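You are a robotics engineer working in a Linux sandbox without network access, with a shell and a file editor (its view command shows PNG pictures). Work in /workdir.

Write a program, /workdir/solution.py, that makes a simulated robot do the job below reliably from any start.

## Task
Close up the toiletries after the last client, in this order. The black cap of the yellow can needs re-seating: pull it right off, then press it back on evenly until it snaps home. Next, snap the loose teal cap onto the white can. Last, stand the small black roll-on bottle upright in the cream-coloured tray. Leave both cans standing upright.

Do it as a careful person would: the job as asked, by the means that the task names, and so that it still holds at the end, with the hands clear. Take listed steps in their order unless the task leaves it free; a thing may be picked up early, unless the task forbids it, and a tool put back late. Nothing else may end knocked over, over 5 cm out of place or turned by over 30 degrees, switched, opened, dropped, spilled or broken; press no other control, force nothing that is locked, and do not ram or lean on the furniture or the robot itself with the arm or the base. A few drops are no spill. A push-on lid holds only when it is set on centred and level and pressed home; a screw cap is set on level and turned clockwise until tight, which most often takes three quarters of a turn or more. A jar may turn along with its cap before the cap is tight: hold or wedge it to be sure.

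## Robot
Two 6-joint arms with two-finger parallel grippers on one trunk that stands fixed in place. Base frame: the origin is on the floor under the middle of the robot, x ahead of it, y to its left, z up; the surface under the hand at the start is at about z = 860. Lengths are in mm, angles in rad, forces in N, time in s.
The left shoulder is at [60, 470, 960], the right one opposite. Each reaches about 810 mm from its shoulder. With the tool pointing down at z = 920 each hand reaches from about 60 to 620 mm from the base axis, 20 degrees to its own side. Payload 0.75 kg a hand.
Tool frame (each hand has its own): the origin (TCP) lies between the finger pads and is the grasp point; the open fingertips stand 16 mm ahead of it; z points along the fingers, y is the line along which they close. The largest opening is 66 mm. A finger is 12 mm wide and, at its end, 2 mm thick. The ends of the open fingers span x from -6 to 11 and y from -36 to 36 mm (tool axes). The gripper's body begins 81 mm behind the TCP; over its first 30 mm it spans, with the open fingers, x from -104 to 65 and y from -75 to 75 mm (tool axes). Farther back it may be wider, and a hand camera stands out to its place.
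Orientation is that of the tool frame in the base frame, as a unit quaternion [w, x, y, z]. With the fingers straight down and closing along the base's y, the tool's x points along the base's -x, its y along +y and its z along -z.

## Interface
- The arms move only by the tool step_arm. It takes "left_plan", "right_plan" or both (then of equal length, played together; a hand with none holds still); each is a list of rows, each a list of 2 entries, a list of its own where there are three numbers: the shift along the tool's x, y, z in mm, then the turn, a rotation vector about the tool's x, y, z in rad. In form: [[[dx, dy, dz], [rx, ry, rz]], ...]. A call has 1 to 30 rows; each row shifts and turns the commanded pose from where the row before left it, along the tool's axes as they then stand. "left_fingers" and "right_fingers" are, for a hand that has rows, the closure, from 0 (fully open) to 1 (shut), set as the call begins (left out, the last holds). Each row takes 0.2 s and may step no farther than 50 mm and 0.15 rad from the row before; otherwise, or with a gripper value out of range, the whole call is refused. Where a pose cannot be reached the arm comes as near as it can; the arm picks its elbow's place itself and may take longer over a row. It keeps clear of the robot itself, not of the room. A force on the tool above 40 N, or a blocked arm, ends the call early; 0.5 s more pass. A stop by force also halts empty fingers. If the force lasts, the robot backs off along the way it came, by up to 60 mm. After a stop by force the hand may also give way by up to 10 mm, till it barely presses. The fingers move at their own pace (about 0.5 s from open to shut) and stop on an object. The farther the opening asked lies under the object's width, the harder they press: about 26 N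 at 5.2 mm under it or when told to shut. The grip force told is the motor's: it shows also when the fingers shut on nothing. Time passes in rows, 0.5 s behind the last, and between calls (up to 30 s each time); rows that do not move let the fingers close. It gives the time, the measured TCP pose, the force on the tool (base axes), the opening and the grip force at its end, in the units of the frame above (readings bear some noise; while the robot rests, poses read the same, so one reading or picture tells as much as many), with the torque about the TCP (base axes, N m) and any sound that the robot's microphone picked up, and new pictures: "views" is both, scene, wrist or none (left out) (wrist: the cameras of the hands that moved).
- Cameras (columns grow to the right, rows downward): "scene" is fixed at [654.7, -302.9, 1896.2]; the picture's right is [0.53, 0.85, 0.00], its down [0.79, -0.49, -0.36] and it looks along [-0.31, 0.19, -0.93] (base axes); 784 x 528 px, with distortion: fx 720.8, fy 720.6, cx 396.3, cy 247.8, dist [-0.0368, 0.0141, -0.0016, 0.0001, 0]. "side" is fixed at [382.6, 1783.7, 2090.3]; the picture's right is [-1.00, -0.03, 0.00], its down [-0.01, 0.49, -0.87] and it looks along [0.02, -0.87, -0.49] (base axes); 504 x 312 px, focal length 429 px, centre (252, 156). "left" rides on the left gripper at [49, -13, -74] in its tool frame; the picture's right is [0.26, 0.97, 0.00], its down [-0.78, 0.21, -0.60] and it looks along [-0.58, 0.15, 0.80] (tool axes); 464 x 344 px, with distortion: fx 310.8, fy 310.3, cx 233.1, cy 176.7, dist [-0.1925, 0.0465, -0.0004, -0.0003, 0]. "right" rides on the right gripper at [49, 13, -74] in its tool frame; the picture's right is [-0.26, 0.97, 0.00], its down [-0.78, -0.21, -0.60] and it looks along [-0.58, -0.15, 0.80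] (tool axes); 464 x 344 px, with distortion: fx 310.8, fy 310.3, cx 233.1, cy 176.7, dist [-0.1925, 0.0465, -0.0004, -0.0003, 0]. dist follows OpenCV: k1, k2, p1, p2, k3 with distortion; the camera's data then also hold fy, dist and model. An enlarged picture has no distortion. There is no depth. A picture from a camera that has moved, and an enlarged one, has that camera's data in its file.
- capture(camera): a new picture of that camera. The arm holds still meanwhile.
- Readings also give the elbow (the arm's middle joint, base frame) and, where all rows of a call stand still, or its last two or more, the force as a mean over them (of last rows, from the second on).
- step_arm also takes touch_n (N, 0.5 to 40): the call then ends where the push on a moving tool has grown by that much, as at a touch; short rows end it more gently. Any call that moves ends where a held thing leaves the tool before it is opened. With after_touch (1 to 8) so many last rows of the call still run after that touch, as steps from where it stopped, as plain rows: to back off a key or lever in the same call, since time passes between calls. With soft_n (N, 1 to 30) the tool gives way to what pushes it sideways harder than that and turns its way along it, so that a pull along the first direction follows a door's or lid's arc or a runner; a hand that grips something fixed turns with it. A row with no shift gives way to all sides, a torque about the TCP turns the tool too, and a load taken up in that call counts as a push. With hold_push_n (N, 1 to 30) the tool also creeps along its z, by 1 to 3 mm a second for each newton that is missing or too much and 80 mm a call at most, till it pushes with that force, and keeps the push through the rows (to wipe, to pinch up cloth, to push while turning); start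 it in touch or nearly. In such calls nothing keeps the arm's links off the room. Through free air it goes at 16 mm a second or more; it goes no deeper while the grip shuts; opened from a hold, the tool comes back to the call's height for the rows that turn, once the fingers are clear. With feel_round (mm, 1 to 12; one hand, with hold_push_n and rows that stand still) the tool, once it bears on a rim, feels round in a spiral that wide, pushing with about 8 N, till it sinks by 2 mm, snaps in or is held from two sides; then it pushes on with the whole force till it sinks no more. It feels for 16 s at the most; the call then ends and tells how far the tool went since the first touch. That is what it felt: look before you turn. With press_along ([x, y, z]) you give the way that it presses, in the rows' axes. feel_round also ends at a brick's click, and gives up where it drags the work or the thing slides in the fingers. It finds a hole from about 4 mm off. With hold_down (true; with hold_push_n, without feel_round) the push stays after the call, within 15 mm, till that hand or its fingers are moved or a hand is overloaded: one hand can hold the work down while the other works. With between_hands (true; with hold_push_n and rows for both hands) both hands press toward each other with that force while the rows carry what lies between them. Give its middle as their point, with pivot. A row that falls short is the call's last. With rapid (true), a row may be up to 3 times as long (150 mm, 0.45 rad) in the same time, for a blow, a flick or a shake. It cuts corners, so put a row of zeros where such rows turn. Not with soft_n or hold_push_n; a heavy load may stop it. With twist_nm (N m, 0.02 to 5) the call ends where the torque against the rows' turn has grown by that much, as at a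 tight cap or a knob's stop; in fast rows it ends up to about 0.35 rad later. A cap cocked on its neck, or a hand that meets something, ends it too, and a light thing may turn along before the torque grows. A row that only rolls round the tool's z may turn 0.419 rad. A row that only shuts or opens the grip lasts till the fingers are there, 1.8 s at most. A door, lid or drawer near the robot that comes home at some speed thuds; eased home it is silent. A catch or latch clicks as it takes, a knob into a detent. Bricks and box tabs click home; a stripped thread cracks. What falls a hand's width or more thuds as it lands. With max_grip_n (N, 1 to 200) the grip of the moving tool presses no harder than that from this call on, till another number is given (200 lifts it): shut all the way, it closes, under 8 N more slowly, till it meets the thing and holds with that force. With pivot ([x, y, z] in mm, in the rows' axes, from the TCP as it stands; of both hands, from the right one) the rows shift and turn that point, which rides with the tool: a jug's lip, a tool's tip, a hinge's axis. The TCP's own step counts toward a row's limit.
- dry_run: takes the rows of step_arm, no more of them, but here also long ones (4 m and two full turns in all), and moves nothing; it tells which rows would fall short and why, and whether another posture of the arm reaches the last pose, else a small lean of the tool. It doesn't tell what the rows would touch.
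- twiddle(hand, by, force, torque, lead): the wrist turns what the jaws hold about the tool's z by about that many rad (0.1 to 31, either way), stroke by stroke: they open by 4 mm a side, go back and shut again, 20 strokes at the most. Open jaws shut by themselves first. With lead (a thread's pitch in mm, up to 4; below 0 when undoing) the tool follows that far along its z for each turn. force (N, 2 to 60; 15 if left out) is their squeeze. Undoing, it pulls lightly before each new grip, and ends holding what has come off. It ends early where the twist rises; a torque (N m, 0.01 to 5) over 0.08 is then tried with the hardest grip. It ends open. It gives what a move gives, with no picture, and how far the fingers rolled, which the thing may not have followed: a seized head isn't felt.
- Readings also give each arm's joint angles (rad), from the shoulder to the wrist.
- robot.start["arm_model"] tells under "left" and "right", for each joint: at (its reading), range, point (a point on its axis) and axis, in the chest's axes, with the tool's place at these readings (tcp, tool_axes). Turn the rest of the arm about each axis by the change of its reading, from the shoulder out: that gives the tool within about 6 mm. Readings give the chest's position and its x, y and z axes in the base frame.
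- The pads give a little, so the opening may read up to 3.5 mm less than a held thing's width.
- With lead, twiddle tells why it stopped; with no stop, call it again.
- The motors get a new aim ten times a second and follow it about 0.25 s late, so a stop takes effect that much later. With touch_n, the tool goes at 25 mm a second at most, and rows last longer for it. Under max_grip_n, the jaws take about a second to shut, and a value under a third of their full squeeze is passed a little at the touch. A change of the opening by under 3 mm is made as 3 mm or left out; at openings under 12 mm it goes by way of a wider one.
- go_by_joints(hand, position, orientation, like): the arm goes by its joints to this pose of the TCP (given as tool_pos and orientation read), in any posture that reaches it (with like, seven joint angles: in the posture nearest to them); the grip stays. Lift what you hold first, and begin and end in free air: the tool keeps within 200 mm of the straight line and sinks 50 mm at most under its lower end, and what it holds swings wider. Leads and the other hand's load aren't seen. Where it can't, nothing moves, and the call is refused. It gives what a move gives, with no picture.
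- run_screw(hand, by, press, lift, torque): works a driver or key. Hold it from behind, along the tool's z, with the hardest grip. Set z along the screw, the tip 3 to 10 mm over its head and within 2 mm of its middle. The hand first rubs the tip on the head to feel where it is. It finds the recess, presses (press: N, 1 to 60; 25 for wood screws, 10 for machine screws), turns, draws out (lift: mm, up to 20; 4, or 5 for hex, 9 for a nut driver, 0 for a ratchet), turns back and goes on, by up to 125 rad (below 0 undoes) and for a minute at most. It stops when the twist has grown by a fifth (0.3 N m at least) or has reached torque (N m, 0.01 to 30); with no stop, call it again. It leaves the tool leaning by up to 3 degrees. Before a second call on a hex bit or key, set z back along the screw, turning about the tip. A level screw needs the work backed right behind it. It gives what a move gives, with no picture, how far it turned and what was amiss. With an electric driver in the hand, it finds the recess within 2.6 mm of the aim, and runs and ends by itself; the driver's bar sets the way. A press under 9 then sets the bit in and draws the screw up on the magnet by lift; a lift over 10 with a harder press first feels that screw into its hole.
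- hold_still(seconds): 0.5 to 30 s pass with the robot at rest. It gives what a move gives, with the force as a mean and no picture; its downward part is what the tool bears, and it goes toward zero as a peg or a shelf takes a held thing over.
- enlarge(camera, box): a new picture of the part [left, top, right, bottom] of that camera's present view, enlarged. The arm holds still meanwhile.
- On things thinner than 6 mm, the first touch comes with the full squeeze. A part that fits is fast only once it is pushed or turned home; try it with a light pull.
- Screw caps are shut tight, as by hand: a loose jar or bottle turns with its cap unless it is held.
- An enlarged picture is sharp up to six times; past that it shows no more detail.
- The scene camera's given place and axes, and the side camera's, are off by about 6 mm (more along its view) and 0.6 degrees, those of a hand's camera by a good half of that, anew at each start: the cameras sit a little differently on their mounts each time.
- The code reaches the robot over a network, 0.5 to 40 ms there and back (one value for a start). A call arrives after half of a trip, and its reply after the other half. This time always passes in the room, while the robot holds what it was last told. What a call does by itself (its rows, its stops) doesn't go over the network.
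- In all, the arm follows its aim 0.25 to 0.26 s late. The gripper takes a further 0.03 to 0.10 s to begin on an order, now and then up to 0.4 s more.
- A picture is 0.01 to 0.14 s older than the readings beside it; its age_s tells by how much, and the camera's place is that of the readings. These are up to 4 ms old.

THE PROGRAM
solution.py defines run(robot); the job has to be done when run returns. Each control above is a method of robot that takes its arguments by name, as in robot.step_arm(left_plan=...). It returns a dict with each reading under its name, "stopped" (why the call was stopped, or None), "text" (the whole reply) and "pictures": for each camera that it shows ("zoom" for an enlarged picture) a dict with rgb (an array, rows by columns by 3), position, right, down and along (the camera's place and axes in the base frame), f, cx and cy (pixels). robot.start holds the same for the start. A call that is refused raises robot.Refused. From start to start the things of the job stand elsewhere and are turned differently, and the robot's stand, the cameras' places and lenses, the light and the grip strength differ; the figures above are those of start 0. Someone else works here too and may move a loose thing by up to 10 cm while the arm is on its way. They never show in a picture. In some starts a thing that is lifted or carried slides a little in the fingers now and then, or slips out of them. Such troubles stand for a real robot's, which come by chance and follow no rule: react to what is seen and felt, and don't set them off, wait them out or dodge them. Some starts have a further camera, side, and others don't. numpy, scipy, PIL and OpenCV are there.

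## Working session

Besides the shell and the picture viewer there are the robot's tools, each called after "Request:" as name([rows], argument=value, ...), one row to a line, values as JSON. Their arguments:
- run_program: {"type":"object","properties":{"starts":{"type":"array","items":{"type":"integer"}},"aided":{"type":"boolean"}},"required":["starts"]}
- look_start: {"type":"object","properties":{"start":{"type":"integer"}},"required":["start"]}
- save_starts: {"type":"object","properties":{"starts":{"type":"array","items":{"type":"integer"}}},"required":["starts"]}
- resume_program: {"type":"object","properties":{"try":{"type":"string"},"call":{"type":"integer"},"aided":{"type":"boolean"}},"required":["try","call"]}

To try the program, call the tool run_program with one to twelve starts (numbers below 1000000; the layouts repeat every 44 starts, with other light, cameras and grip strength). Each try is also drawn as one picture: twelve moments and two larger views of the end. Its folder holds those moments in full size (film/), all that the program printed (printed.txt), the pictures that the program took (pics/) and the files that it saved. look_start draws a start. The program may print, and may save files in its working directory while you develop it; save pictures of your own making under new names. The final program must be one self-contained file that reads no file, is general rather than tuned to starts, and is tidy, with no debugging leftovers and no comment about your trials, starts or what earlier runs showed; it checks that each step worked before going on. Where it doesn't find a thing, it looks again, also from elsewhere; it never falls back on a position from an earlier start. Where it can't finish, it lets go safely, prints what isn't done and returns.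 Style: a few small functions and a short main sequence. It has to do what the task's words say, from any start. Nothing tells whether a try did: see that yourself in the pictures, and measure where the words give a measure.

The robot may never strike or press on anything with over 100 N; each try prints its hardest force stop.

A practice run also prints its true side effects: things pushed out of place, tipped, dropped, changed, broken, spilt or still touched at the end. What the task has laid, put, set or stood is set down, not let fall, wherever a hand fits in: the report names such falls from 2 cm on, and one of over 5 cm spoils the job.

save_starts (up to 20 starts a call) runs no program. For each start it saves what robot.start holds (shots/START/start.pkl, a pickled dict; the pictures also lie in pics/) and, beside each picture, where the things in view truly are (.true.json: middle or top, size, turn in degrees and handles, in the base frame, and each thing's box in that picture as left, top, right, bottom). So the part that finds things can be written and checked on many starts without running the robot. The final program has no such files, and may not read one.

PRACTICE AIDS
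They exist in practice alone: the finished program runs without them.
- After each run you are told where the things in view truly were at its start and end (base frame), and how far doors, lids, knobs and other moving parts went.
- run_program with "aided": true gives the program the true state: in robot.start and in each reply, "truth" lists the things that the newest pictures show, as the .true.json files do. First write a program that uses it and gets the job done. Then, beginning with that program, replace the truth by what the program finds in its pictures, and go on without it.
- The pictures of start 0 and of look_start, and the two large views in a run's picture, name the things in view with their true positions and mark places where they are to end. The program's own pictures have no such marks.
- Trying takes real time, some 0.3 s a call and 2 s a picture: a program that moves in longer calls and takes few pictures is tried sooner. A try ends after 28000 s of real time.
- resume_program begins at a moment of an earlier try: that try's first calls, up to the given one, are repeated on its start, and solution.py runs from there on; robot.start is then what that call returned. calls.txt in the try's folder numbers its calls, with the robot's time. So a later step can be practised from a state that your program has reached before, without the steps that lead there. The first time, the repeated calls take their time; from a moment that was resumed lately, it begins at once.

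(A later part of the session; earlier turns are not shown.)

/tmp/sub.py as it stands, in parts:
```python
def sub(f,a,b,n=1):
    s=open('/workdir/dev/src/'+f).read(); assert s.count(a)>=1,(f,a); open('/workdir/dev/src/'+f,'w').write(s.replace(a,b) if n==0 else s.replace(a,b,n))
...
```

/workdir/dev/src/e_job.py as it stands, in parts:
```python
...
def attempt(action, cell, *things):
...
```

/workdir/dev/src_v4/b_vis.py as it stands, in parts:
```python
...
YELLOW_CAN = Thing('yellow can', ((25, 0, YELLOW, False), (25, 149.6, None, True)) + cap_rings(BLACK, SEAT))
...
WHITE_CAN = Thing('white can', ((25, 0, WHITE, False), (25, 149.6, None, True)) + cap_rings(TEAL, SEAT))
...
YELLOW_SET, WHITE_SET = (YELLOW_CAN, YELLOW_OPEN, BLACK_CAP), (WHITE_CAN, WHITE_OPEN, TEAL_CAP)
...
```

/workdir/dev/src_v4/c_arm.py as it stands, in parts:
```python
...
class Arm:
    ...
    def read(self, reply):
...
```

```bash
cd /workdir; cat dev/src/e_job.py
```

```text
# ---------------------------------------------------------------- the work cell

class Cell:
    """The arms, and what is known about the things."""

    def __init__(self, robot):
        self.robot = robot
        self.arms = {hand: Arm(robot, hand) for hand in SHOULDER}
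        self.seen, self.before = {}, {}  # the sights of the last two surveys, by name
        self.doubted, self.missed = [], []  # sights that a close look has disagreed with, or found nothing at
        self.homes = {}  # where slid cans belong
        self.lifted, self.placed = {}, set()  # where things were lifted from, and which are in place again

    def views(self):
        """Views of the counter, as (view, fixed camera): the handiest first."""
        for camera in ('scene', 'side'):
            if camera in self.robot.start['pictures']:
                yield View(self.robot.capture(camera=camera)['pictures'][camera]), camera
        for arm in self.arms.values():
            for swing, (radius, pitch) in product((60, 30, 0), ((300, 90), (400, 65))):
                travel(self, arm, perch(arm.hand, swing, radius, pitch))
                yield arm.look(), None
            park(self, arm)

    def confirm(self, view, camera, sight):
        """Whether a sight holds up. A doubtful one has its outline checked, enlarged if the camera is a fixed one."""
        if sight.score > 0.45:
            return True
        refuted = any(sight.thing is old.thing and apart(sight, old) < 20 for old in self.missed)
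        if refuted or sight.score < (0.2 if camera else 0.3):
            return False
        if camera:
            size = np.array(view.free.shape[::-1]) // 3
            corner = np.clip(view.project(surface(sight)).mean(0) - size / 2, 0, 2 * size).astype(int)
            zoom = self.robot.enlarge(camera=camera, box=np.r_[corner, corner + size].tolist())['pictures']['zoom']
            view = View(zoom, view.beige)
        return refine(view, slide(view, sight, 10, LEVEL, 2), 0.05).score > SURE

    def search(self, view, thing):
        """Likely places for a thing; one that has been lifted may have fallen over."""
        sights = scan(view, thing)
        if thing in self.lifted and not (thing in self.placed and sights[0].score > 0.4):
            sights += scan(view, thing, lying=True)
        return sights

    def admit(self, view, camera, *things):
        """Add those of these things that a view shows; a place where the thing stood before goes first."""
        sights = [sight for thing in things if thing.name not in self.seen for sight in self.search(view, thing)]
        for sight in sorted(sights, key=lambda s: -s.score - 0.15 * (apart(s, self.before.get(s.thing.name)) < 30)):
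            vacant = all(apart(sight, other) > 35 or TRAY in (sight.thing, other.thing) for other in self.seen.values())
            if sight.thing.name not in self.seen and vacant and self.confirm(view, camera, sight):
                self.seen[sight.thing.name] = sight

    def shows(self, thing):
        return any(sight.thing is thing and not lies(sight) for sight in self.seen.values())

    def survey(self):
        """Find all things of the job, from as many places as it takes."""
        self.before, self.seen = self.seen, {}
        for view in self.views():
            self.admit(*view, TRAY, ROLL_ON, YELLOW_CAN, WHITE_CAN, WHITE_OPEN)
            self.admit(*view, YELLOW_OPEN)
            caps = [cap for _, bare, cap in (YELLOW_SET, WHITE_SET) if self.shows(bare)]
            self.admit(*view, *caps)
            if len(self.seen) == 4 + len(caps):
                break

    def need(self, thing):
        if thing.name not in self.seen or lies(self.seen[thing.name]):
            raise Trouble(f'the {thing.name} is not seen standing')
        return self.seen[thing.name]


def travel(cell, arm, goal):
    """Go through free air. A wrist that has to flip stretches the arm, so it does that away from the other arm."""
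    if inverse(arm.hand, goal)[4] * arm.q[4] < 0:
        cross(cell, arm, perch(arm.hand, 45, 300, 90))
    cross(cell, arm, goal)


def cross(cell, arm, goal):
    """Go up, over and down, only as high as need be; near the wall the elbow has little headroom."""
    def at_height(pose, z):
        pose = moved(pose, UP * (min(z, ceiling(pose[0])) - pose[0][2]))
        while spare_reach(arm.hand, pose) < 25:
            pose = moved(pose, -10 * heading(bearing(arm.hand, pose[0])))
        return pose

    def margins(z):
        for q in np.linspace(*(inverse(arm.hand, at_height(pose, z)) for pose in (arm.pose, goal)), 12):
            yield room(forward(arm.hand, q), obstacles, arm.load) - 12
    obstacles = obstacles_in(cell.seen, arm.load)
    z = choose([(lift / 20, max(arm.pose[0][2], goal[0][2]) + lift) for lift in range(0, 200, 30)], margins)[1]
    for pose in (at_height(arm.pose, z), at_height(goal, z)):
        if min(np.linalg.norm(pose[0] - end[0]) for end in (arm.pose, goal)) > 20:
            arm.jump(pose)
    arm.jump(goal)


def ceiling(point):
    return 1050 if point[1] < -380 else np.inf


def perch(hand, swing, radius, pitch):
    """A pose above all things, swung from straight ahead toward the other arm; angles in degrees."""
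    yaw = -np.sign(SHOULDER[hand][1]) * swing * DEG
    point = SHOULDER[hand] + radius * heading(yaw)
    return np.r_[point[:2], min(1150, ceiling(point))], aim(yaw, pitch * DEG)


def park(cell, arm):
    """Fold an arm in over the robot's base, out of the scene camera's way."""
    pose = perch(arm.hand, 90, 285, 90)
    if np.linalg.norm(arm.pose[0] - pose[0]) > 50:
        travel(cell, arm, pose)


def spot(arm, sight, span, sway):
    """Find a thing about where it is expected; if need be, look again from farther back and search more widely."""
    for again in (False, True):
        view = check_load(arm) if arm.load else arm.look()
        seen = locate(view, sight, span + 10 * again, sway + 0.06 * again)
        if seen.score > SURE:
            return seen
        if not again:
            arm.glide(moved(arm.pose, -25 * view.axes[2]))
    raise Trouble(f'the {sight.thing.name} is not where it was')


def doubt(cell, sight):
    """A close look disagrees with the survey. That may be the cameras' error, so it calls for one new survey only."""
    if all(apart(sight, old) > 10 for old in cell.doubted):
        cell.doubted.append(sight)
        raise Trouble(f'the {sight.thing.name} may have been moved')


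def close_in(cell, arm, sight, grip):
    """Bring the open hand up to a thing by its camera; gives the thing's place as this arm reckons it."""
    travel(cell, arm, way_in(arm.hand, hold_pose(sight, grip))[0])
    cell.missed.append(sight)  # until it is found
    seen = spot(arm, sight, 45, 0.06)
    cell.missed.pop()
    if apart(raised(seen, grip.height), raised(sight, grip.height)) > 36:
        doubt(cell, sight)
    arm.engaged = True
    for stop, span, sway in ((1, 12, 0.01), (2, 7, 0.003)):
        arm.glide(way_in(arm.hand, hold_pose(seen, grip))[stop])
        seen = spot(arm, seen, span, sway)
    return seen


def grasp(arm, sight, grip):
    arm.fingers(1)
    if abs(arm.width - 2 * sight.thing.rings[0][0]) > 8:
        raise Trouble(f'the fingers missed the {sight.thing.name}')
    arm.load, arm.origin = to_tool(arm.pose, sight), (sight, grip.yaw)


def take(cell, arm, sight, grip):
    sight = close_in(cell, arm, sight, grip)
    arm.settle(hold_pose(sight, grip))
    grasp(arm, sight, grip)
    return sight


def take_lying(cell, arm, sight, grip):
    """Take a lying thing from above. In the tray the hand comes down aslant, so that a finger rolls it off the wall."""
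    def pose():
        return hold_pose(sight, grip._replace(yaw=np.arctan2(*sight.axis[1::-1])))
    side, tray = unit(np.cross(UP, sight.axis)), cell.need(TRAY)
    middle = raised(sight, grip.height)
    roll = side * np.clip(0.55 * (tray.foot - middle.foot) @ side, -32, 32) * inside(middle, tray)
    travel(cell, arm, way_down(arm.hand, pose())[0])
    sight, arm.engaged = spot(arm, sight, 45, 0.12), True
    arm.glide(way_down(arm.hand, pose())[1])
    sight = spot(arm, sight, 12, 0.02)
    arm.settle(moved(pose(), 45 * UP + 0.45 * roll))
    arm.glide(moved(pose(), 4 * UP + 0.95 * roll), step=5, free=False)
    grasp(arm, sight._replace(foot=sight.foot + roll), grip)
    return sight


def check_load(arm):
    """See how the load lies in the fingers now; gives the view with the load blanked out."""
    view, (p, R) = arm.look(), arm.pose
    seen = locate(view, to_base(arm.pose, arm.load), 4, 0.02)
    for swing in (0, 10, -10, 20, -20, 30, -30):
        if seen.score < 0.5:
            seen = ranked([seen, locate(view, to_base((p, R @ turn([0, swing * DEG, 0])), arm.load), 24, 0.06)])[0]
    if seen.score > SURE:
        arm.load = to_tool(arm.pose, seen)
    view.hide(model(*to_base(arm.pose, arm.load)[1:], view.eye)[0])
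    return view


def lift(cell, arm, height):
    """Raise the load by height: a little at first, and on only as it is seen to come along."""
    z = to_base(arm.pose, arm.load).foot[2]
    cell.lifted.setdefault(arm.load.thing, arm.origin[0])
    cell.placed.discard(arm.load.thing)
    arm.aloft = True
    for _ in range(4):
        arm.glide(moved(arm.pose, 18 * UP))
        check_load(arm)
        risen = to_base(arm.pose, arm.load).foot[2] - z
        if risen > 12:
            break
    if height - risen > 8:
        arm.glide(moved(arm.pose, (height - risen) * UP))


def lower(arm, pose, depths, slack):
    """Lower the hand to ever greater depths below a pose; tells whether something held it up by more than slack."""
    for depth in depths:
        arm.glide(moved(pose, -depth * UP), step=8, free=False)
        if arm.pose[0][2] > pose[0][2] - depth + slack:
            return True
    return False


def set_down(cell, arm, goal, yaw):
    """Carry the load to over a goal, and lower it there until it is borne."""
    travel(cell, arm, moved(place_pose(arm.load, goal, yaw), 70 * UP))
    check_load(arm)
    pose = place_pose(arm.load, goal, yaw)
    if lower(arm, pose, (-28, -8), 8):
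        arm.glide(moved(pose, 70 * UP))
        raise Trouble(f'something is in the way of the {goal.thing.name}')
    lower(arm, pose, range(6, 37, 6), 4.5)
    arm.aloft = False


def relax(arm):
    play({arm: [arm.straining(arm.q, 0 * UP)]})


def release(arm):
    relax(arm)
    arm.load = None
    arm.fingers(0)
    arm.engaged = False
    arm.glide(drawn_back(arm.pose))


def pull_off(arm, holder):
    """Pull ever harder, while the holder bears down as hard, and lift the cap well clear."""
    start, q, held = arm.pose, arm.q, holder.q
    arm.heard.clear()
    for force in range(3, 37, 3):
        play({arm: [arm.straining(q, force * UP)] * 2, holder: [holder.straining(held, -(force + 3) * UP)] * 2})
        if 'pop' in arm.heard or arm.pose[0][2] > start[0][2] + 15:
            break
    else:
        raise Trouble('the cap does not come off')
    arm.aloft = True
    play({holder: [holder.straining(held, -4 * UP)]})
    arm.glide(moved(start, 60 * UP))


def press(arm, home):
    """Push the cap down ever harder; tells whether it snapped before it went astray."""
    arm.glide(home, step=5, free=False)
    q, start = inverse(arm.hand, home, arm.q), arm.pose[0]
    for force in range(3, 31, 3):
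        if 'snap' in arm.heard or np.linalg.norm(arm.pose[0] - start) > 5 + force / 8:
            break
        try:
            play({arm: [arm.straining(q, -force * UP)] * 2})
        except Halted:
            q = arm.q
    relax(arm)
    return 'snap' in arm.heard


def glimpse(view, can):
    """A can's place, brought up to date if enough of it shows beside the cap."""
    if view.shows(view.project(model(*can[1:], view.eye)[0])).sum() < 20:
        return can
    seen = locate(view, can, 6, 0.002)
    return seen if seen.score > SURE else can


def seat(arm, can, yaw):
    """Bring the held cap down on a can by the hand's camera, and press until it snaps."""
    def pose(up):
        return place_pose(arm.load, raised(can, SEAT + up), yaw)
    arm.heard.clear()
    for _ in range(3):
        check_load(arm)
        arm.glide(pose(40))
        for up in (14, 7):
            arm.settle(pose(up), 2.5)
            if arm.pose[0][2] > pose(up + 9)[0][2]:
                arm.glide(pose(60))
                raise Trouble('the cap has come down beside its seat')
            can = glimpse(check_load(arm), can)
        if press(arm, pose(0)):
            return
        arm.glide(moved(arm.pose, 35 * UP))
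    raise Trouble('the cap does not snap home')


def clear(cell):
    """Put back what the hands hold, and get them out of the way."""
    for arm in sorted(cell.arms.values(), key=lambda arm: -arm.pose[0][2]):
        origin, arm.origin = arm.origin, None
        if arm.aloft and arm.load and origin:
            set_down(cell, arm, *origin)
        elif arm.aloft and arm.width > 10:  # what has slid may still hang in the fingers
            lower(arm, arm.pose, range(10, 300, 10), 11)
        arm.aloft = False
        if arm.engaged:
            release(arm)
        park(cell, arm)


# ---------------------------------------------------------------- the job

def feasible(plan):
    if plan[0] < -5:
        raise Trouble('there is no safe way to reach in')
    return plan[1]


def slide_can(cell, can, goal):
    """Slide a can over the worktop to a goal."""
    hand, first, last = feasible(plan_slide(cell.seen, can, goal))
    arm = cell.arms[hand]
    seen = take(cell, arm, can, first)
    cell.homes.setdefault(can.thing.name, can)
    end = place_pose(arm.load, seen._replace(foot=seen.foot + goal.foot - can.foot), last.yaw)
    arm.glide(moved(end, 3 * UP), step=8, free=False)
    arm.glide(moved(end, -4 * UP), free=False)
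    cell.seen[can.thing.name] = can._replace(foot=goal.foot)


def reseat(cell, can, bare, cap, hand, hold, pull):
    """One hand holds the can while the other pulls its cap off and presses it on again."""
    holder, arm = cell.arms[hand], cell.arms[OTHER[hand]]
    take(cell, holder, can, hold)
    take(cell, arm, can, pull)
    check_load(arm)
    can = to_base(arm.pose, arm.load)
    arm.origin = raised(can, SEAT)._replace(thing=cap), pull.yaw
    arm.load = to_tool(arm.pose, arm.origin[0])
    cell.lifted.setdefault(cap, can)
    pull_off(arm, holder)
    seat(arm, can._replace(thing=bare), pull.yaw)


def fit(cell, can, cap, hand, pick, place):
    """Put a loose cap on a can. The hand first visits the can, since the cap will hide it."""
    arm = cell.arms[hand]
    seen = close_in(cell, arm, can, place._replace(height=SEAT + place.height))
    arm.glide(drawn_back(arm.pose))
    arm.engaged = False
    take(cell, arm, cap, pick)
    lift(cell, arm, 40)
    above = hold_pose(raised(seen, SEAT), place)
    travel(cell, arm, way_on(hand, above)[0])
    again = spot(arm, seen, 20, 0.02)
    if np.linalg.norm(LEVEL @ (raised(again, SEAT).foot - raised(seen, SEAT).foot)) > 15:
        doubt(cell, can)
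    arm.glide(moved(above, 75 * UP))
    seat(arm, seen, place.yaw)


def close_can(cell, closed, bare, cap):
    """Get a can's cap snapped home, or first slide a can so that the hands can do that."""
    can = cell.need(closed)
    loose = cell.need(cap) if can.thing is bare else None

    def plan(layout):
        if loose:
            return plan_transfer(layout, loose, raised(layout[closed.name], SEAT), CAP_STYLES, way_on)
        return plan_pull(layout, layout[closed.name])
    start, goal = plan_move(cell.seen, can, plan)
    if goal is not start:
        return slide_can(cell, start, goal)
    if loose:
        fit(cell, can, loose, *feasible(plan(cell.seen)))
    else:
        reseat(cell, can, bare, cap, *feasible(plan(cell.seen)))
    cell.placed.add(cap)


def is_closed(cell, closed, bare, cap):
    return cap in cell.placed and cell.shows(closed)


def put_back(cell, closed):
    slide_can(cell, cell.need(closed), cell.homes[closed.name])


def is_back(cell, closed):
    return closed.name not in cell.homes or apart(cell.homes[closed.name], cell.seen.get(closed.name)) < 25


def stow(cell):
    """Stand the roll-on in the middle of the tray, or a little nearer if that is hard to reach."""
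    def plan(goal):
        return plan_transfer(cell.seen, bottle, goal, BOTTLE_STYLES, way_up)
    bottle, tray = cell.need(ROLL_ON), cell.need(TRAY)
    goals = [Sight(1, ROLL_ON, tray.foot + 4 * UP - nearer * heading(bearing('right', tray.foot)), UP) for nearer in (0, 25)]
    goal = choose(zip((0, 4), goals), lambda goal: [plan(goal)[0]])[1]
    hand, pick, place = feasible(plan(goal))
    arm = cell.arms[hand]
    seen = take(cell, arm, bottle, pick)
    lift(cell, arm, 70)
    set_down(cell, arm, seen._replace(foot=goal.foot + seen.foot - bottle.foot), place.yaw)
    cell.placed.add(ROLL_ON)


def inside(sight, tray):
    offset = sight.foot - tray.foot
    return abs(offset @ tray.axis) < 75 and abs(offset @ np.cross(UP, tray.axis)) < 90


def is_stowed(cell):
    return cell.shows(ROLL_ON) and cell.shows(TRAY) and inside(cell.need(ROLL_ON), cell.need(TRAY))


def stand_up(cell):
    """Stand what has fallen over on its foot again."""
    fallen = next(filter(lies, cell.seen.values()))
    goal, hand, pick, place = feasible(plan_righting(cell.seen, fallen, cell.lifted[fallen.thing]))
    arm = cell.arms[hand]
    seen = take_lying(cell, arm, fallen, pick)
    lift(cell, arm, 70)
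    set_down(cell, arm, goal._replace(foot=goal.foot + seen.foot - fallen.foot), place.yaw)


def all_stand(cell):
    return not any(map(lies, cell.seen.values()))


# Each step: its name, whether it is done, the work toward it, and what both apply to.
Step = namedtuple('Step', 'name done work things')
STEPS = (Step('standing up what fell over', all_stand, stand_up, ()),
         Step('re-seating the black cap', is_closed, close_can, YELLOW_SET),
         Step('putting the yellow can back', is_back, put_back, (YELLOW_CAN,)),
         Step('capping the white can', is_closed, close_can, WHITE_SET),
         Step('putting the white can back', is_back, put_back, (WHITE_CAN,)),
         Step('standing the roll-on in the tray', is_stowed, stow, ()))


def attempt(action, cell, *things):
    try:
        action(cell, *things)
    except (Trouble, cell.robot.Refused) as trouble:
        print(f'Setback: {trouble}')
        return False
    return True


def take_stock(cell):
    clear(cell)
    cell.survey()
    clear(cell)


def run(robot):
    cell, tries, undone = Cell(robot), Counter(), STEPS
    while any(attempt(take_stock, cell) for _ in range(4)):
        undone = [step for step in STEPS if not step.done(cell, *step.things)]
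        step = next((step for step in undone if tries[step] < 7), None)
        if step is None:
            break
        tries[step] += 1
        attempt(step.work, cell, *step.things)
    print('Not done: ' + ', '.join(step.name for step in undone) if undone else 'All done')
```

```bash
cd /workdir; cat dev/src/z_dev.py; cat dev/sum.py; cat dev/lg
```

```text
# ======== dev logging
import builtins, time, traceback, sys
np.set_printoptions(precision=1, suppress=True, linewidth=220)
_F = open('out.txt', 'w'); _N = [0, 0]; _TRUTH = {}; _REC = []
def log(*a): builtins.print(*a, file=_F); _F.flush()
def print(*a): builtins.print(*a); log('PRINT', *a)
_STD = ('clock', 'left_', 'right_', 'chest', 'left joints', 'right joints')
_NAMES = {'mousse can': 'Y', 'mousse cap': 'Bc', 'dry shampoo can': 'W', 'dry shampoo cap': 'Tc', 'roll on bottle': 'Ro', 'sorting tray': 'Tr'}
def _truth(r):
    o = []
    for t in r.get('truth') or []:
        if t['name'] in _NAMES and 'centre' in t:
            s = f"{_NAMES[t['name']]}({t['centre'][0]:.0f},{t['centre'][1]:.0f},z{t['foot_top_z'][0]:.0f},t{t['tilt']})"
            if _TRUTH.get(t['name']) != s: o.append(s)
            _TRUTH[t['name']] = s
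    if o: log('      TRUE', *o)
class _Robot:
    def __init__(s, r): s.r = r; s.start = r.start; s.Refused = r.Refused; _truth(r.start)
    def __getattr__(s, name):
        def call(**kw):
            fr = [f.name for f in traceback.extract_stack()[:-1] if f.name not in ('play', '<module>', 'run', 'call')]
            try: r = getattr(s.r, name)(**kw); _N[0] += 1
            except s.Refused as e: _N[0] += 1; log(f'{_N[0]:3d} REFUSED', name, e); raise
            _REC.append((_N[0], name, fr[-3:], kw, {k: v for k, v in r.items() if k != 'pictures'}))
            if name in ('capture', 'enlarge'):
                if 'heard' in r['text']: log('   (capture)', [l for l in r['text'].split('\n') if 'heard' in l])
                _truth(r); return r
            hs = [h for h in SHOULDER if h + '_plan' in kw or kw.get('hand') == h]
            x = [l[:200] for l in r['text'].split('\n') if not l.startswith(_STD + ('stops so far',))]
            log(f"{_N[0]:3d} {'.'.join(fr[-2:])[-22:]:22s} t={r['clock']:.0f}", *[f"{h[0]} {np.array(r[h+'_tool_pos'])} q5={r[h+'_joint angles'][5]:.2f} F={np.array(r[h+'_force']).round()} w={r[h+'_gripper_width']}" for h in hs], *x)
            return r
        return call
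_locate = locate
def locate(view, sight, span, sway):
    s = _locate(view, sight, span, sway)
    im = cv2.resize(view.picture['rgb'][:, :, ::-1], None, fx=1.5, fy=1.5)
    cv2.drawContours(im, cv2.findContours(cv2.resize(view.free, None, fx=1.5, fy=1.5), cv2.RETR_LIST, cv2.CHAIN_APPROX_NONE)[0], -1, (255, 128, 0), 1)
    for g, c in ((sight, (0, 0, 255)), (s, (0, 255, 0))):
        for p in view.project(model(g.thing, g.foot, g.axis, view.eye)[0])[::2 if g is sight else 1]: cv2.circle(im, (int(p[0] * 1.5), int(p[1] * 1.5)), 1, c, -1)
    cv2.putText(im, f'{_N[0]} {s.thing.name} {s.score:.2f}', (5, 505), 0, 0.8, (0, 255, 255), 2)
    cv2.imwrite(f'd{_N[1]:02d}.jpg', im)
    import pickle; pickle.dump((view.picture, view.beige, view.free, tuple(sight.thing), sight.foot, sight.axis, span, sway), open(f'v{_N[1]:02d}.pkl', 'wb'))
    log(f'      SEE d{_N[1]:02d} {s.thing.name} s={s.score:.2f} top={s.foot + s.axis * (s.thing.rings[-1][1] - 25)} d={s.foot - sight.foot + (s.axis - sight.axis) * (s.thing.rings[-1][1] - 25)} tilt={s.axis[:2] / DEG}'); _N[1] += 1
    return s
_confirm = Cell.confirm
def _c(self, view, camera, sight):
    r = _confirm(self, view, camera, sight)
    if r and sight.score < 0.45 or camera == 'scene' and 0.2 < sight.score < 0.45: log(f'      CONFIRM {camera} {sight.thing.name} {sight.foot} {sight.score:.2f} {r}')
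    return r
Cell.confirm = _c
_survey = Cell.survey
def _s(self, *a, **k):
    try: return _survey(self, *a, **k)
    finally: log('   SURVEY', *[f'{n}{"*" if len(s.thing.rings) == 5 and s.thing.rings[-1][1] > 190 else ""} {s.foot[:2].round()}{" LIES %.0f" % (np.arctan2(*s.axis[1::-1]) / DEG) if lies(s) else ""} {s.score:.2f} |' for n, s in self.seen.items()])
Cell.survey = _s
_glide = Arm.glide
def _g(self, pose, *a, **k):
    _glide(self, pose, *a, **k); _F.seek(_F.tell() - 1); log(f' e={self.pose[0] - pose[0]} r={np.linalg.norm(turn_vector(self.pose[1].T @ pose[1])) / DEG:.1f}')
Arm.glide = _g
_jump = Arm.jump
def _j(self, pose, *a, **k):
    _jump(self, pose, *a, **k); _F.seek(_F.tell() - 1); log(f' e={self.pose[0] - pose[0]}')
Arm.jump = _j
def _fmt(x):
    if isinstance(x, Grip): return f'h{x.height:.0f}/y{x.yaw / DEG:.0f}/p{x.pitch / DEG:.0f}'
    if isinstance(x, Arm): return x.hand
    if isinstance(x, Sight): return f'{x.foot.round()}{x.axis}'
    if isinstance(x, tuple): return '(' + ' '.join(map(_fmt, x)) + ')'
    return f'{x:.1f}' if isinstance(x, float) else str(x)
def _logged(f):
    def g(*a, **k):
        r = f(*a, **k)
        if not any(x.name in ('plan_move', 'plan_righting') for x in traceback.extract_stack()): log('   PLAN', f.__name__, _fmt(r))
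        return r
    return g
plan_transfer, plan_pull, plan_slide, plan_righting = map(_logged, (plan_transfer, plan_pull, plan_slide, plan_righting))
_run = run
def run(robot):
    t0 = time.process_time()
    try: _run(_Robot(robot))
    except Exception as e:
        log(traceback.format_exc()); builtins.print('CRASH', repr(e))
    import pickle; pickle.dump(_REC, open('rec.pkl', 'wb'))
    log('cpu', round(time.process_time() - t0))
import sys,glob,re
for f in sorted(glob.glob(f'/workdir/runs/{sys.argv[1]}_*/out.txt'),key=lambda f:int(re.search(r'start(\d+)',f)[1])):
    L=open(f).read().split('\n'); s=int(re.search(r'start(\d+)',f)[1]); n=0; o=[]; k=0; fmax=0
    for l in L:
        m=re.match(r'\s*(\d+) ',l)
        if m:
            n=int(m[1])
            for F in re.findall(r'F=\[(.*?)\]',l): fmax=max(fmax,sum(float(x)**2 for x in F.split())**.5)
            if 'seat.press' in l: k+=1
            if 'heard: snap' in l: o.append(f'snap@{k}'); k=0
            elif 'press.relax' in l and k: o.append(f'NOSNAP@{n}'); k=0
            for w in ('thud','left the tool','stopped in','short by','REFUSED'):
                if w in l: o.append(f'{w}@{n}')
        if l.startswith('PRINT Set'): o.append(f'[{n}:{l[15:50]}]')
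        if 'CONFIRM' in l and 'False' in l and 'unconf' not in o: o.append('unconf')
        m=re.search(r'SEE d(\d+) (\w+).* s=([\d.]+) .* d=\[(.*?)\]',l)
        if m and float(m[3])<0.44: o.append(f'low:d{m[1]}{m[2][0]}{m[3]}')
    print(s,f'L{s%44}',f'F{fmax:.0f}',*o)
#!/bin/bash
# lg run from to : log between call numbers, without joint noise
awk -v a=$2 -v b=$3 '{ if ($1 ~ /^[0-9]+$/) n=$1; if (n>=a && n<=b) print }' runs/$1/out.txt | sed 's/_[gj]\.//; s/  */ /g; s/\[ /[/g; s/ \]/]/g; s/\. / /g; s/\.\]/]/g' | cut -c1-230
```

```bash
cd /workdir; cat dev/sub.py; python3 - <<'EOF'
exec(open('/workdir/dev/sub.py').read())
f='/workdir/dev/src/e_job.py'
s=open(f).read()
a=s.index("# Each step: its name")
b=s.index("def attempt(")
s=s[:a]+'''# Each step: its name, whether the task lists it, whether it is done, the work toward it, and what both apply to.
Step = namedtuple('Step', 'name listed done work things')
STEPS = (Step('standing up what fell over', False, all_stand, stand_up, ()),
         Step('re-seating the black cap', True, is_closed, close_can, YELLOW_SET),
         Step('putting the yellow can back', False, is_back, put_back, (YELLOW_CAN,)),
         Step('capping the white can', True, is_closed, close_can, WHITE_SET),
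         Step('putting the white can back', False, is_back, put_back, (WHITE_CAN,)),
         Step('standing the roll-on in the tray', True, is_stowed, stow, ()))
MOST_TRIES = 7


def next_step(undone, tries):
    """The first step that is still worth trying; a listed step waits until those listed before it are done."""
    waiting = [step for step in undone if step.listed][1:]
    return next((step for step in undone if step not in waiting and tries[step] < MOST_TRIES), None)


'''+s[b:]
s=s.replace("step = next((step for step in undone if tries[step] < 7), None)","step = next_step(undone, tries)")
open(f,'w').write(s)
EOF
dev/build.sh dev; tail -32 dev/src/e_job.py
```

```text
def sub(f,a,b,n=1):
    s=open('/workdir/dev/src/'+f).read(); assert s.count(a)>=1,(f,a); open('/workdir/dev/src/'+f,'w').write(s.replace(a,b) if n==0 else s.replace(a,b,n))
def block(f,start,end,new):
    s=open('/workdir/dev/src/'+f).read(); i=s.index(start); j=s.index(end,i+1) if end else len(s); open('/workdir/dev/src/'+f,'w').write(s[:i]+new+s[j:])
undefined: [] unused: []
1350 /workdir/solution.py

def next_step(undone, tries):
    """The first step that is still worth trying; a listed step waits until those listed before it are done."""
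    waiting = [step for step in undone if step.listed][1:]
    return next((step for step in undone if step not in waiting and tries[step] < MOST_TRIES), None)


def attempt(action, cell, *things):
    try:
        action(cell, *things)
    except (Trouble, cell.robot.Refused) as trouble:
        print(f'Setback: {trouble}')
        return False
    return True


def take_stock(cell):
    clear(cell)
    cell.survey()
    clear(cell)


def run(robot):
    cell, tries, undone = Cell(robot), Counter(), STEPS
    while any(attempt(take_stock, cell) for _ in range(4)):
        undone = [step for step in STEPS if not step.done(cell, *step.things)]
        step = next_step(undone, tries)
        if step is None:
            break
        tries[step] += 1
        attempt(step.work, cell, *step.things)
    print('Not done: ' + ', '.join(step.name for step in undone) if undone else 'All done')
```

Request:
run_program(starts=[166,167,168,169,170,171,172,173,174,175,176,177])

```text
start 166: the program ran to its end; ended at 220 s after 162 calls; force stops 0; side effects: none; picture: runs/041_start166/film.png
truly, at the start (base frame, mm): mousse can middle [570.0, 23.0, 950.0], turned 1.0 degrees; dry shampoo can middle [486.0, 128.0, 950.0], turned 138.0 degrees; roll on bottle middle [383.0, -500.0, 904.0], turned -86.0 degrees; sorting tray top [451.0, -194.0, 864.0], turned -109.0 degrees; bath sponge middle [450.0, -450.0, 876.0]; sorting tray middle [451.0, -194.0, 882.0], turned -109.0 degrees; glass cloth middle [702.0, -482.0, 863.0], its own corners [[584.0, -376.0, 863.0], [594.0, -593.0, 863.0], [813.0, -584.0, 863.0], [804.0, -367.0, 863.0]], 100% lying open
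truly, at the end (base frame, mm): mousse can middle [571.0, 25.0, 950.0], turned -3.0 degrees; dry shampoo can middle [489.0, 131.0, 950.0], turned 138.0 degrees; roll on bottle middle [457.0, -194.0, 908.0], turned -47.0 degrees; sorting tray top [451.0, -194.0, 864.0], turned -109.0 degrees
truly, parts that move: battery charger switch turns from 0 (shut) to 20 (open) degrees: 0 at the start, 0 to 0 on the way, 0 at the end; wax warmer dial turns from 0 (shut) to 240 (open) degrees: 0 at the start, 0 to 0 on the way, 0 at the end; charger contact spring slides from 0 (shut) to 5 (open) mm: -0 at the start, -0 to -0 on the way, -0 at the end; lipstick drawer slides from 0 (shut) to 400 (open) mm: 0 at the start, 0 to 0 on the way, 0 at the end; water flosser switch turns from 0 (shut) to 20 (open) degrees: -0 at the start, -0 to -0 on the way, -0 at the end
All done

start 167: the program ran to its end; ended at 289 s after 199 calls; force stops 0; side effects: none; picture: runs/041_start167/film.png
truly, at the start (base frame, mm): mousse can middle [622.0, -129.0, 950.0], turned 72.0 degrees; dry shampoo can middle [668.0, 136.0, 950.0], turned -29.0 degrees; roll on bottle middle [410.0, -497.0, 904.0], turned 149.0 degrees; sorting tray top [413.0, -220.0, 864.0], turned -24.0 degrees; bath sponge middle [500.0, -450.0, 876.0]; sorting tray middle [413.0, -220.0, 882.0], turned -24.0 degrees; dry shampoo cap middle [490.0, 230.0, 884.0], turned -90.0 degrees; mousse cap middle [622.0, -129.0, 1035.0], turned 72.0 degrees
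truly, at the end (base frame, mm): mousse can middle [622.0, -128.0, 950.0], turned 73.0 degrees; dry shampoo can middle [670.0, 136.0, 950.0], turned -31.0 degrees; roll on bottle middle [416.0, -218.0, 908.0], turned -180.0 degrees; sorting tray top [413.0, -220.0, 864.0], turned -24.0 degrees; sorting tray middle [413.0, -220.0, 882.0], turned -24.0 degrees
truly, parts that move: water flosser switch turns from 0 (shut) to 20 (open) degrees: -0 at the start, -0 to -0 on the way, -0 at the end; battery charger switch turns from 0 (shut) to 20 (open) degrees: 0 at the start, 0 to 0 on the way, 0 at the end; wax warmer dial turns from 0 (shut) to 240 (open) degrees: 0 at the start, 0 to 0 on the way, 0 at the end; charger contact spring slides from 0 (shut) to 5 (open) mm: -0 at the start, -0 to -0 on the way, -0 at the end; lipstick drawer slides from 0 (shut) to 400 (open) mm: 0 at the start, 0 to 0 on the way, 0 at the end
All done

start 168: the program ran to its end; ended at 222 s after 158 calls; force stops 0; side effects: none; picture: runs/041_start168/film.png
truly, at the start (base frame, mm): mousse can middle [582.0, -176.0, 950.0], turned -155.0 degrees; dry shampoo can middle [510.0, -6.0, 950.0], turned -3.0 degrees; roll on bottle middle [520.0, -430.0, 904.0], turned 157.0 degrees; sorting tray top [378.0, -259.0, 864.0], turned 180.0 degrees; sorting tray middle [378.0, -259.0, 882.0], turned 180.0 degrees; mousse cap middle [582.0, -176.0, 1035.0], turned -155.0 degrees; dry shampoo cap middle [440.0, 180.0, 884.0], turned -90.0 degrees; bath sponge middle [450.0, -500.0, 876.0]; teal gel nail stand middle [630.0, 400.0, 873.0], turned -90.0 degrees
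truly, at the end (base frame, mm): mousse can middle [584.0, -175.0, 950.0], turned -156.0 degrees; dry shampoo can middle [510.0, -6.0, 950.0], turned -2.0 degrees; roll on bottle middle [382.0, -258.0, 908.0], turned 176.0 degrees; sorting tray top [378.0, -259.0, 864.0], turned 180.0 degrees; sorting tray middle [378.0, -259.0, 882.0], turned 180.0 degrees
truly, parts that move: water flosser switch turns from 0 (shut) to 20 (open) degrees: -0 at the start, -0 to -0 on the way, -0 at the end; battery charger switch turns from 0 (shut) to 20 (open) degrees: 0 at the start, 0 to 0 on the way, 0 at the end; wax warmer dial turns from 0 (shut) to 240 (open) degrees: 0 at the start, 0 to 0 on the way, 0 at the end; charger contact spring slides from 0 (shut) to 5 (open) mm: -0 at the start, -0 to -0 on the way, -0 at the end
All done

start 169: the program ran to its end; ended at 218 s after 165 calls; force stops 0; side effects: none; picture: runs/041_start169/film.png
truly, at the start (base frame, mm): mousse can middle [614.0, -18.0, 950.0], turned 134.0 degrees; dry shampoo can middle [588.0, 85.0, 950.0], turned -15.0 degrees; roll on bottle middle [415.0, -466.0, 904.0], turned -4.0 degrees; sorting tray top [600.0, -244.0, 864.0], turned 116.0 degrees; dry shampoo cap middle [490.0, 180.0, 884.0], turned -90.0 degrees; mousse cap middle [614.0, -18.0, 1035.0], turned 134.0 degrees; sorting tray middle [600.0, -244.0, 882.0], turned 116.0 degrees; bath sponge middle [500.0, -500.0, 876.0]
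truly, at the end (base frame, mm): mousse can middle [612.0, -13.0, 950.0], turned 134.0 degrees; dry shampoo can middle [587.0, 85.0, 950.0], turned -14.0 degrees; roll on bottle middle [584.0, -258.0, 908.0], turned 7.0 degrees; sorting tray top [600.0, -244.0, 864.0], turned 116.0 degrees
truly, parts that move: battery charger switch turns from 0 (shut) to 20 (open) degrees: 0 at the start, 0 to 0 on the way, 0 at the end; wax warmer dial turns from 0 (shut) to 240 (open) degrees: 0 at the start, 0 to 0 on the way, 0 at the end; charger contact spring slides from 0 (shut) to 5 (open) mm: -0 at the start, -0 to -0 on the way, -0 at the end; lipstick drawer slides from 0 (shut) to 400 (open) mm: 0 at the start, 0 to 0 on the way, 0 at the end; water flosser switch turns from 0 (shut) to 20 (open) degrees: -0 at the start, -0 to -0 on the way, -0 at the end
All done

start 170: the program ran to its end; ended at 184 s after 153 calls; force stops 0; side effects: none; picture: runs/041_start170/film.png
truly, at the start (base frame, mm): mousse can middle [450.0, -6.0, 950.0], turned -145.0 degrees; dry shampoo can middle [506.0, 119.0, 950.0], turned -153.0 degrees; roll on bottle middle [325.0, -409.0, 904.0], turned 77.0 degrees; sorting tray top [532.0, -228.0, 864.0], turned 79.0 degrees; mousse cap middle [450.0, -6.0, 1035.0], turned -145.0 degrees; dry shampoo cap middle [390.0, 180.0, 884.0], turned -90.0 degrees; sorting tray middle [532.0, -228.0, 882.0], turned 79.0 degrees; wax tin middle [620.0, 200.0, 895.0], turned -90.0 degrees; rechargeable battery middle [630.0, 38.0, 885.0], turned -90.0 degrees
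truly, at the end (base frame, mm): mousse can middle [450.0, -4.0, 950.0], turned -145.0 degrees; dry shampoo can middle [503.0, 117.0, 950.0], turned -153.0 degrees; roll on bottle middle [530.0, -226.0, 908.0], turned 111.0 degrees; sorting tray top [532.0, -228.0, 864.0], turned 79.0 degrees; mousse cap middle [450.0, -4.0, 1035.0], turned -146.0 degrees
truly, parts that move: battery charger switch turns from 0 (shut) to 20 (open) degrees: 0 at the start, 0 to 0 on the way, 0 at the end; wax warmer dial turns from 0 (shut) to 240 (open) degrees: 0 at the start, 0 to 0 on the way, 0 at the end; battery drawer slides from 0 (shut) to 400 (open) mm: 0 at the start, 0 to 0 on the way, 0 at the end; lipstick drawer slides from 0 (shut) to 400 (open) mm: 0 at the start, 0 to 0 on the way, 0 at the end; water flosser switch turns from 0 (shut) to 20 (open) degrees: -0 at the start, -0 to -0 on the way, -0 at the end
Setback: the white can may have been moved
All done

start 171: the program ran to its end; ended at 270 s after 193 calls; force stops 0; side effects: none; picture: runs/041_start171/film.png
truly, at the start (base frame, mm): mousse can middle [555.0, -26.0, 950.0], turned 78.0 degrees; dry shampoo can middle [578.0, 76.0, 950.0], turned -48.0 degrees; roll on bottle middle [419.0, -357.0, 904.0], turned 4.0 degrees; sorting tray top [560.0, -240.0, 864.0], turned -92.0 degrees; bath sponge middle [450.0, -450.0, 876.0]; mousse cap middle [555.0, -26.0, 1035.0], turned 78.0 degrees; dry shampoo cap middle [440.0, 230.0, 884.0], turned -90.0 degrees; sorting tray middle [560.0, -240.0, 882.0], turned -92.0 degrees; glass cloth middle [702.0, -482.0, 863.0], its own corners [[584.0, -376.0, 863.0], [594.0, -593.0, 863.0], [813.0, -584.0, 863.0], [804.0, -367.0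, 863.0]], 100% lying open
truly, at the end (base frame, mm): mousse can middle [553.0, -26.0, 950.0], turned 78.0 degrees; dry shampoo can middle [576.0, 77.0, 950.0], turned -47.0 degrees; roll on bottle middle [562.0, -238.0, 908.0], turned 34.0 degrees; sorting tray top [560.0, -240.0, 864.0], turned -92.0 degrees
truly, parts that move: battery charger switch turns from 0 (shut) to 20 (open) degrees: 0 at the start, 0 to 0 on the way, 0 at the end; charger contact spring slides from 0 (shut) to 5 (open) mm: -0 at the start, -0 to -0 on the way, -0 at the end; wax warmer dial turns from 0 (shut) to 240 (open) degrees: 0 at the start, 0 to 0 on the way, 0 at the end; water flosser switch turns from 0 (shut) to 20 (open) degrees: -0 at the start, -0 to -0 on the way, -0 at the end
Setback: the yellow can may have been moved
Setback: the white can is not where it was
Setback: the white can may have been moved
Setback: the white can is not where it was
All done

start 172: the program ran to its end; ended at 205 s after 157 calls; force stops 0; side effects: none; picture: runs/041_start172/film.png
truly, at the start (base frame, mm): mousse can middle [536.0, -63.0, 950.0], turned -136.0 degrees; dry shampoo can middle [455.0, 72.0, 950.0], turned 73.0 degrees; roll on bottle middle [340.0, -544.0, 904.0], turned 83.0 degrees; sorting tray top [387.0, -268.0, 864.0], turned -8.0 degrees; sorting tray middle [387.0, -268.0, 882.0], turned -8.0 degrees; mousse cap middle [536.0, -63.0, 1035.0], turned -136.0 degrees; dry shampoo cap middle [440.0, 180.0, 884.0], turned -90.0 degrees; bath sponge middle [450.0, -500.0, 876.0]; teal gel nail stand middle [630.0, 400.0, 873.0], turned -90.0 degrees
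truly, at the end (base frame, mm): mousse can middle [537.0, -61.0, 950.0], turned -136.0 degrees; dry shampoo can middle [455.0, 73.0, 950.0], turned 73.0 degrees; roll on bottle middle [398.0, -265.0, 908.0], turned 149.0 degrees; sorting tray top [387.0, -268.0, 864.0], turned -8.0 degrees; dry shampoo cap middle [455.0, 73.0, 1035.0], turned -76.0 degrees; sorting tray middle [387.0, -268.0, 882.0], turned -8.0 degrees
truly, parts that move: battery charger switch turns from 0 (shut) to 20 (open) degrees: 0 at the start, 0 to 0 on the way, 0 at the end; wax warmer dial turns from 0 (shut) to 240 (open) degrees: 0 at the start, 0 to 0 on the way, 0 at the end; charger contact spring slides from 0 (shut) to 5 (open) mm: -0 at the start, -0 to -0 on the way, -0 at the end; lipstick drawer slides from 0 (shut) to 400 (open) mm: 0 at the start, 0 to 0 on the way, 0 at the end; battery drawer slides from 0 (shut) to 400 (open) mm: 0 at the start, 0 to 0 on the way, 0 at the end; water flosser switch turns from 0 (shut) to 20 (open) degrees: -0 at the start, -0 to -0 on the way, -0 at the end
All done

start 173: the program ran to its end; ended at 327 s after 217 calls; force stops 0; side effects: none; picture: runs/041_start173/film.png
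truly, at the start (base frame, mm): mousse can middle [561.0, -43.0, 950.0], turned -122.0 degrees; dry shampoo can middle [430.0, 65.0, 950.0], turned 68.0 degrees; roll on bottle middle [390.0, -353.0, 904.0], turned -171.0 degrees; sorting tray top [309.0, -169.0, 864.0], turned 95.0 degrees; bath sponge middle [400.0, -450.0, 876.0]; dry shampoo cap middle [390.0, 230.0, 884.0], turned -90.0 degrees; sorting tray middle [309.0, -169.0, 882.0], turned 95.0 degrees; mousse cap middle [561.0, -43.0, 1035.0], turned -122.0 degrees; glass cloth middle [652.0, -482.0, 863.0], its own corners [[534.0, -376.0, 863.0], [544.0, -593.0, 863.0], [763.0, -584.0, 863.0], [754.0, -367.0, 863.0]], 100% lying open; rechargeable battery middle [630.0, 88.0, 885.0], turned -90.0 degrees
truly, at the end (base frame, mm): mousse can middle [561.0, -46.0, 950.0], turned -123.0 degrees; dry shampoo can middle [428.0, 66.0, 950.0], turned 68.0 degrees; roll on bottle middle [307.0, -168.0, 908.0], turned 138.0 degrees; sorting tray top [309.0, -169.0, 864.0], turned 95.0 degrees; sorting tray middle [309.0, -169.0, 882.0], turned 95.0 degrees; dry shampoo cap middle [428.0, 66.0, 1035.0], turned -78.0 degrees
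truly, parts that move: battery charger switch turns from 0 (shut) to 20 (open) degrees: 0 at the start, 0 to 0 on the way, 0 at the end; water flosser switch turns from 0 (shut) to 20 (open) degrees: -0 at the start, -0 to -0 on the way, -0 at the end; charger contact spring slides from 0 (shut) to 5 (open) mm: -0 at the start, -0 to -0 on the way, -0 at the end; wax warmer dial turns from 0 (shut) to 240 (open) degrees: 0 at the start, 0 to 0 on the way, 0 at the end
Setback: the roll-on slipped in the fingers
Setback: the roll-on slipped in the fingers
All done

start 174: the program ran to its end; ended at 268 s after 193 calls; force stops 0; side effects: none; picture: runs/041_start174/film.png
truly, at the start (base frame, mm): mousse can middle [538.0, -118.0, 950.0], turned -84.0 degrees; dry shampoo can middle [471.0, 26.0, 950.0], turned -132.0 degrees; roll on bottle middle [397.0, -397.0, 904.0], turned -67.0 degrees; sorting tray top [364.0, -165.0, 864.0], turned -82.0 degrees; mousse cap middle [538.0, -118.0, 1035.0], turned -84.0 degrees; sorting tray middle [364.0, -165.0, 882.0], turned -82.0 degrees; dry shampoo cap middle [440.0, 180.0, 884.0], turned -90.0 degrees; bath sponge middle [450.0, -500.0, 876.0]
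truly, at the end (base frame, mm): mousse can middle [538.0, -118.0, 950.0], turned -84.0 degrees; dry shampoo can middle [470.0, 27.0, 950.0], turned -131.0 degrees; roll on bottle middle [367.0, -166.0, 908.0], turned -34.0 degrees; sorting tray top [364.0, -165.0, 864.0], turned -82.0 degrees; sorting tray middle [364.0, -165.0, 882.0], turned -82.0 degrees; dry shampoo cap middle [470.0, 27.0, 1035.0], turned -72.0 degrees
truly, parts that move: wax warmer dial turns from 0 (shut) to 240 (open) degrees: 0 at the start, 0 to 0 on the way, 0 at the end; battery charger switch turns from 0 (shut) to 20 (open) degrees: 0 at the start, 0 to 0 on the way, 0 at the end; charger contact spring slides from 0 (shut) to 5 (open) mm: -0 at the start, -0 to -0 on the way, -0 at the end; water flosser switch turns from 0 (shut) to 20 (open) degrees: -0 at the start, -0 to -0 on the way, -0 at the end
Setback: the white can may have been moved
All done

start 175: the program ran to its end; ended at 138 s after 115 calls; force stops 0; side effects: none; picture: runs/041_start175/film.png
truly, at the start (base frame, mm): mousse can middle [562.0, -91.0, 950.0], turned 88.0 degrees; dry shampoo can middle [533.0, 161.0, 950.0], turned 176.0 degrees; roll on bottle middle [336.0, -425.0, 904.0], turned -50.0 degrees; sorting tray top [552.0, -244.0, 864.0], turned 175.0 degrees; mousse cap middle [562.0, -91.0, 1035.0], turned 88.0 degrees; sorting tray middle [552.0, -244.0, 882.0], turned 175.0 degrees; dry shampoo cap middle [440.0, 180.0, 884.0], turned -90.0 degrees; bath sponge middle [450.0, -500.0, 876.0]; teal gel nail stand middle [630.0, 400.0, 873.0], turned -90.0 degrees
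truly, at the end (base frame, mm): mousse can middle [562.0, -90.0, 950.0], turned 89.0 degrees; dry shampoo can middle [533.0, 161.0, 950.0], turned 177.0 degrees; roll on bottle middle [556.0, -241.0, 908.0], turned -2.0 degrees; sorting tray top [552.0, -244.0, 864.0], turned 175.0 degrees
truly, parts that move: battery charger switch turns from 0 (shut) to 20 (open) degrees: 0 at the start, 0 to 0 on the way, 0 at the end; wax warmer dial turns from 0 (shut) to 240 (open) degrees: 0 at the start, 0 to 0 on the way, 0 at the end; charger contact spring slides from 0 (shut) to 5 (open) mm: -0 at the start, -0 to -0 on the way, -0 at the end; lipstick drawer slides from 0 (shut) to 400 (open) mm: 0 at the start, 0 to 0 on the way, 0 at the end; water flosser switch turns from 0 (shut) to 20 (open) degrees: -0 at the start, -0 to -0 on the way, -0 at the end
All done

start 176: the program ran to its end; ended at 149 s after 121 calls; force stops 0; side effects: none; picture: runs/041_start176/film.png
truly, at the start (base frame, mm): mousse can middle [574.0, -105.0, 950.0], turned 141.0 degrees; dry shampoo can middle [540.0, 73.0, 950.0], turned -65.0 degrees; roll on bottle middle [465.0, -360.0, 904.0], turned 82.0 degrees; sorting tray top [395.0, -156.0, 864.0], turned 103.0 degrees; bath sponge middle [400.0, -450.0, 876.0]; dry shampoo cap middle [390.0, 230.0, 884.0], turned -90.0 degrees; mousse cap middle [574.0, -105.0, 1035.0], turned 141.0 degrees; sorting tray middle [395.0, -156.0, 882.0], turned 103.0 degrees; glass cloth middle [652.0, -482.0, 863.0], its own corners [[534.0, -376.0, 863.0], [544.0, -593.0, 863.0], [763.0, -584.0, 863.0], [754.0, -367.0, 863.0]], 100% lying open; rechargeable battery middle [630.0, 88.0, 885.0], turned -90.0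 degrees; rechargeable battery middle [630.0, 24.0, 885.0], turned -90.0 degrees
truly, at the end (base frame, mm): mousse can middle [576.0, -107.0, 950.0], turned 141.0 degrees; dry shampoo can middle [538.0, 77.0, 950.0], turned -65.0 degrees; roll on bottle middle [401.0, -151.0, 908.0], turned 130.0 degrees; sorting tray top [395.0, -156.0, 864.0], turned 103.0 degrees; sorting tray middle [395.0, -156.0, 882.0], turned 103.0 degrees
truly, parts that move: battery charger switch turns from 0 (shut) to 20 (open) degrees: 0 at the start, 0 to 0 on the way, 0 at the end; wax warmer dial turns from 0 (shut) to 240 (open) degrees: 0 at the start, 0 to 0 on the way, 0 at the end; water flosser switch turns from 0 (shut) to 20 (open) degrees: -0 at the start, -0 to -0 on the way, -0 at the end; charger contact spring slides from 0 (shut) to 5 (open) mm: -0 at the start, -0 to -0 on the way, -0 at the end
All done

start 177: the program ran to its end; ended at 211 s after 158 calls; force stops 0; side effects: none; picture: runs/041_start177/film.png
truly, at the start (base frame, mm): mousse can middle [563.0, -109.0, 950.0], turned 6.0 degrees; dry shampoo can middle [412.0, 149.0, 950.0], turned -72.0 degrees; roll on bottle middle [361.0, -334.0, 904.0], turned -107.0 degrees; sorting tray top [346.0, -145.0, 864.0], turned 47.0 degrees; bath sponge middle [400.0, -450.0, 876.0]; dry shampoo cap middle [390.0, 230.0, 884.0], turned -90.0 degrees; sorting tray middle [346.0, -145.0, 882.0], turned 47.0 degrees; mousse cap middle [563.0, -109.0, 1035.0], turned 6.0 degrees; glass cloth middle [652.0, -482.0, 863.0], its own corners [[534.0, -376.0, 863.0], [544.0, -593.0, 863.0], [763.0, -584.0, 863.0], [754.0, -367.0, 863.0]], 100% lying open
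truly, at the end (base frame, mm): mousse can middle [562.0, -110.0, 950.0], turned 6.0 degrees; dry shampoo can middle [411.0, 148.0, 950.0], turned -72.0 degrees; roll on bottle middle [346.0, -148.0, 908.0], turned -113.0 degrees; sorting tray top [346.0, -145.0, 864.0], turned 47.0 degrees; dry shampoo cap middle [411.0, 148.0, 1035.0], turned -69.0 degrees; sorting tray middle [346.0, -145.0, 882.0], turned 47.0 degrees
truly, parts that move: water flosser switch turns from 0 (shut) to 20 (open) degrees: -0 at the start, -0 to -0 on the way, -0 at the end; battery charger switch turns from 0 (shut) to 20 (open) degrees: 0 at the start, 0 to 0 on the way, 0 at the end; wax warmer dial turns from 0 (shut) to 240 (open) degrees: 0 at the start, 0 to 0 on the way, 0 at the end; charger contact spring slides from 0 (shut) to 5 (open) mm: -0 at the start, -0 to -0 on the way, -0 at the end
All done
```

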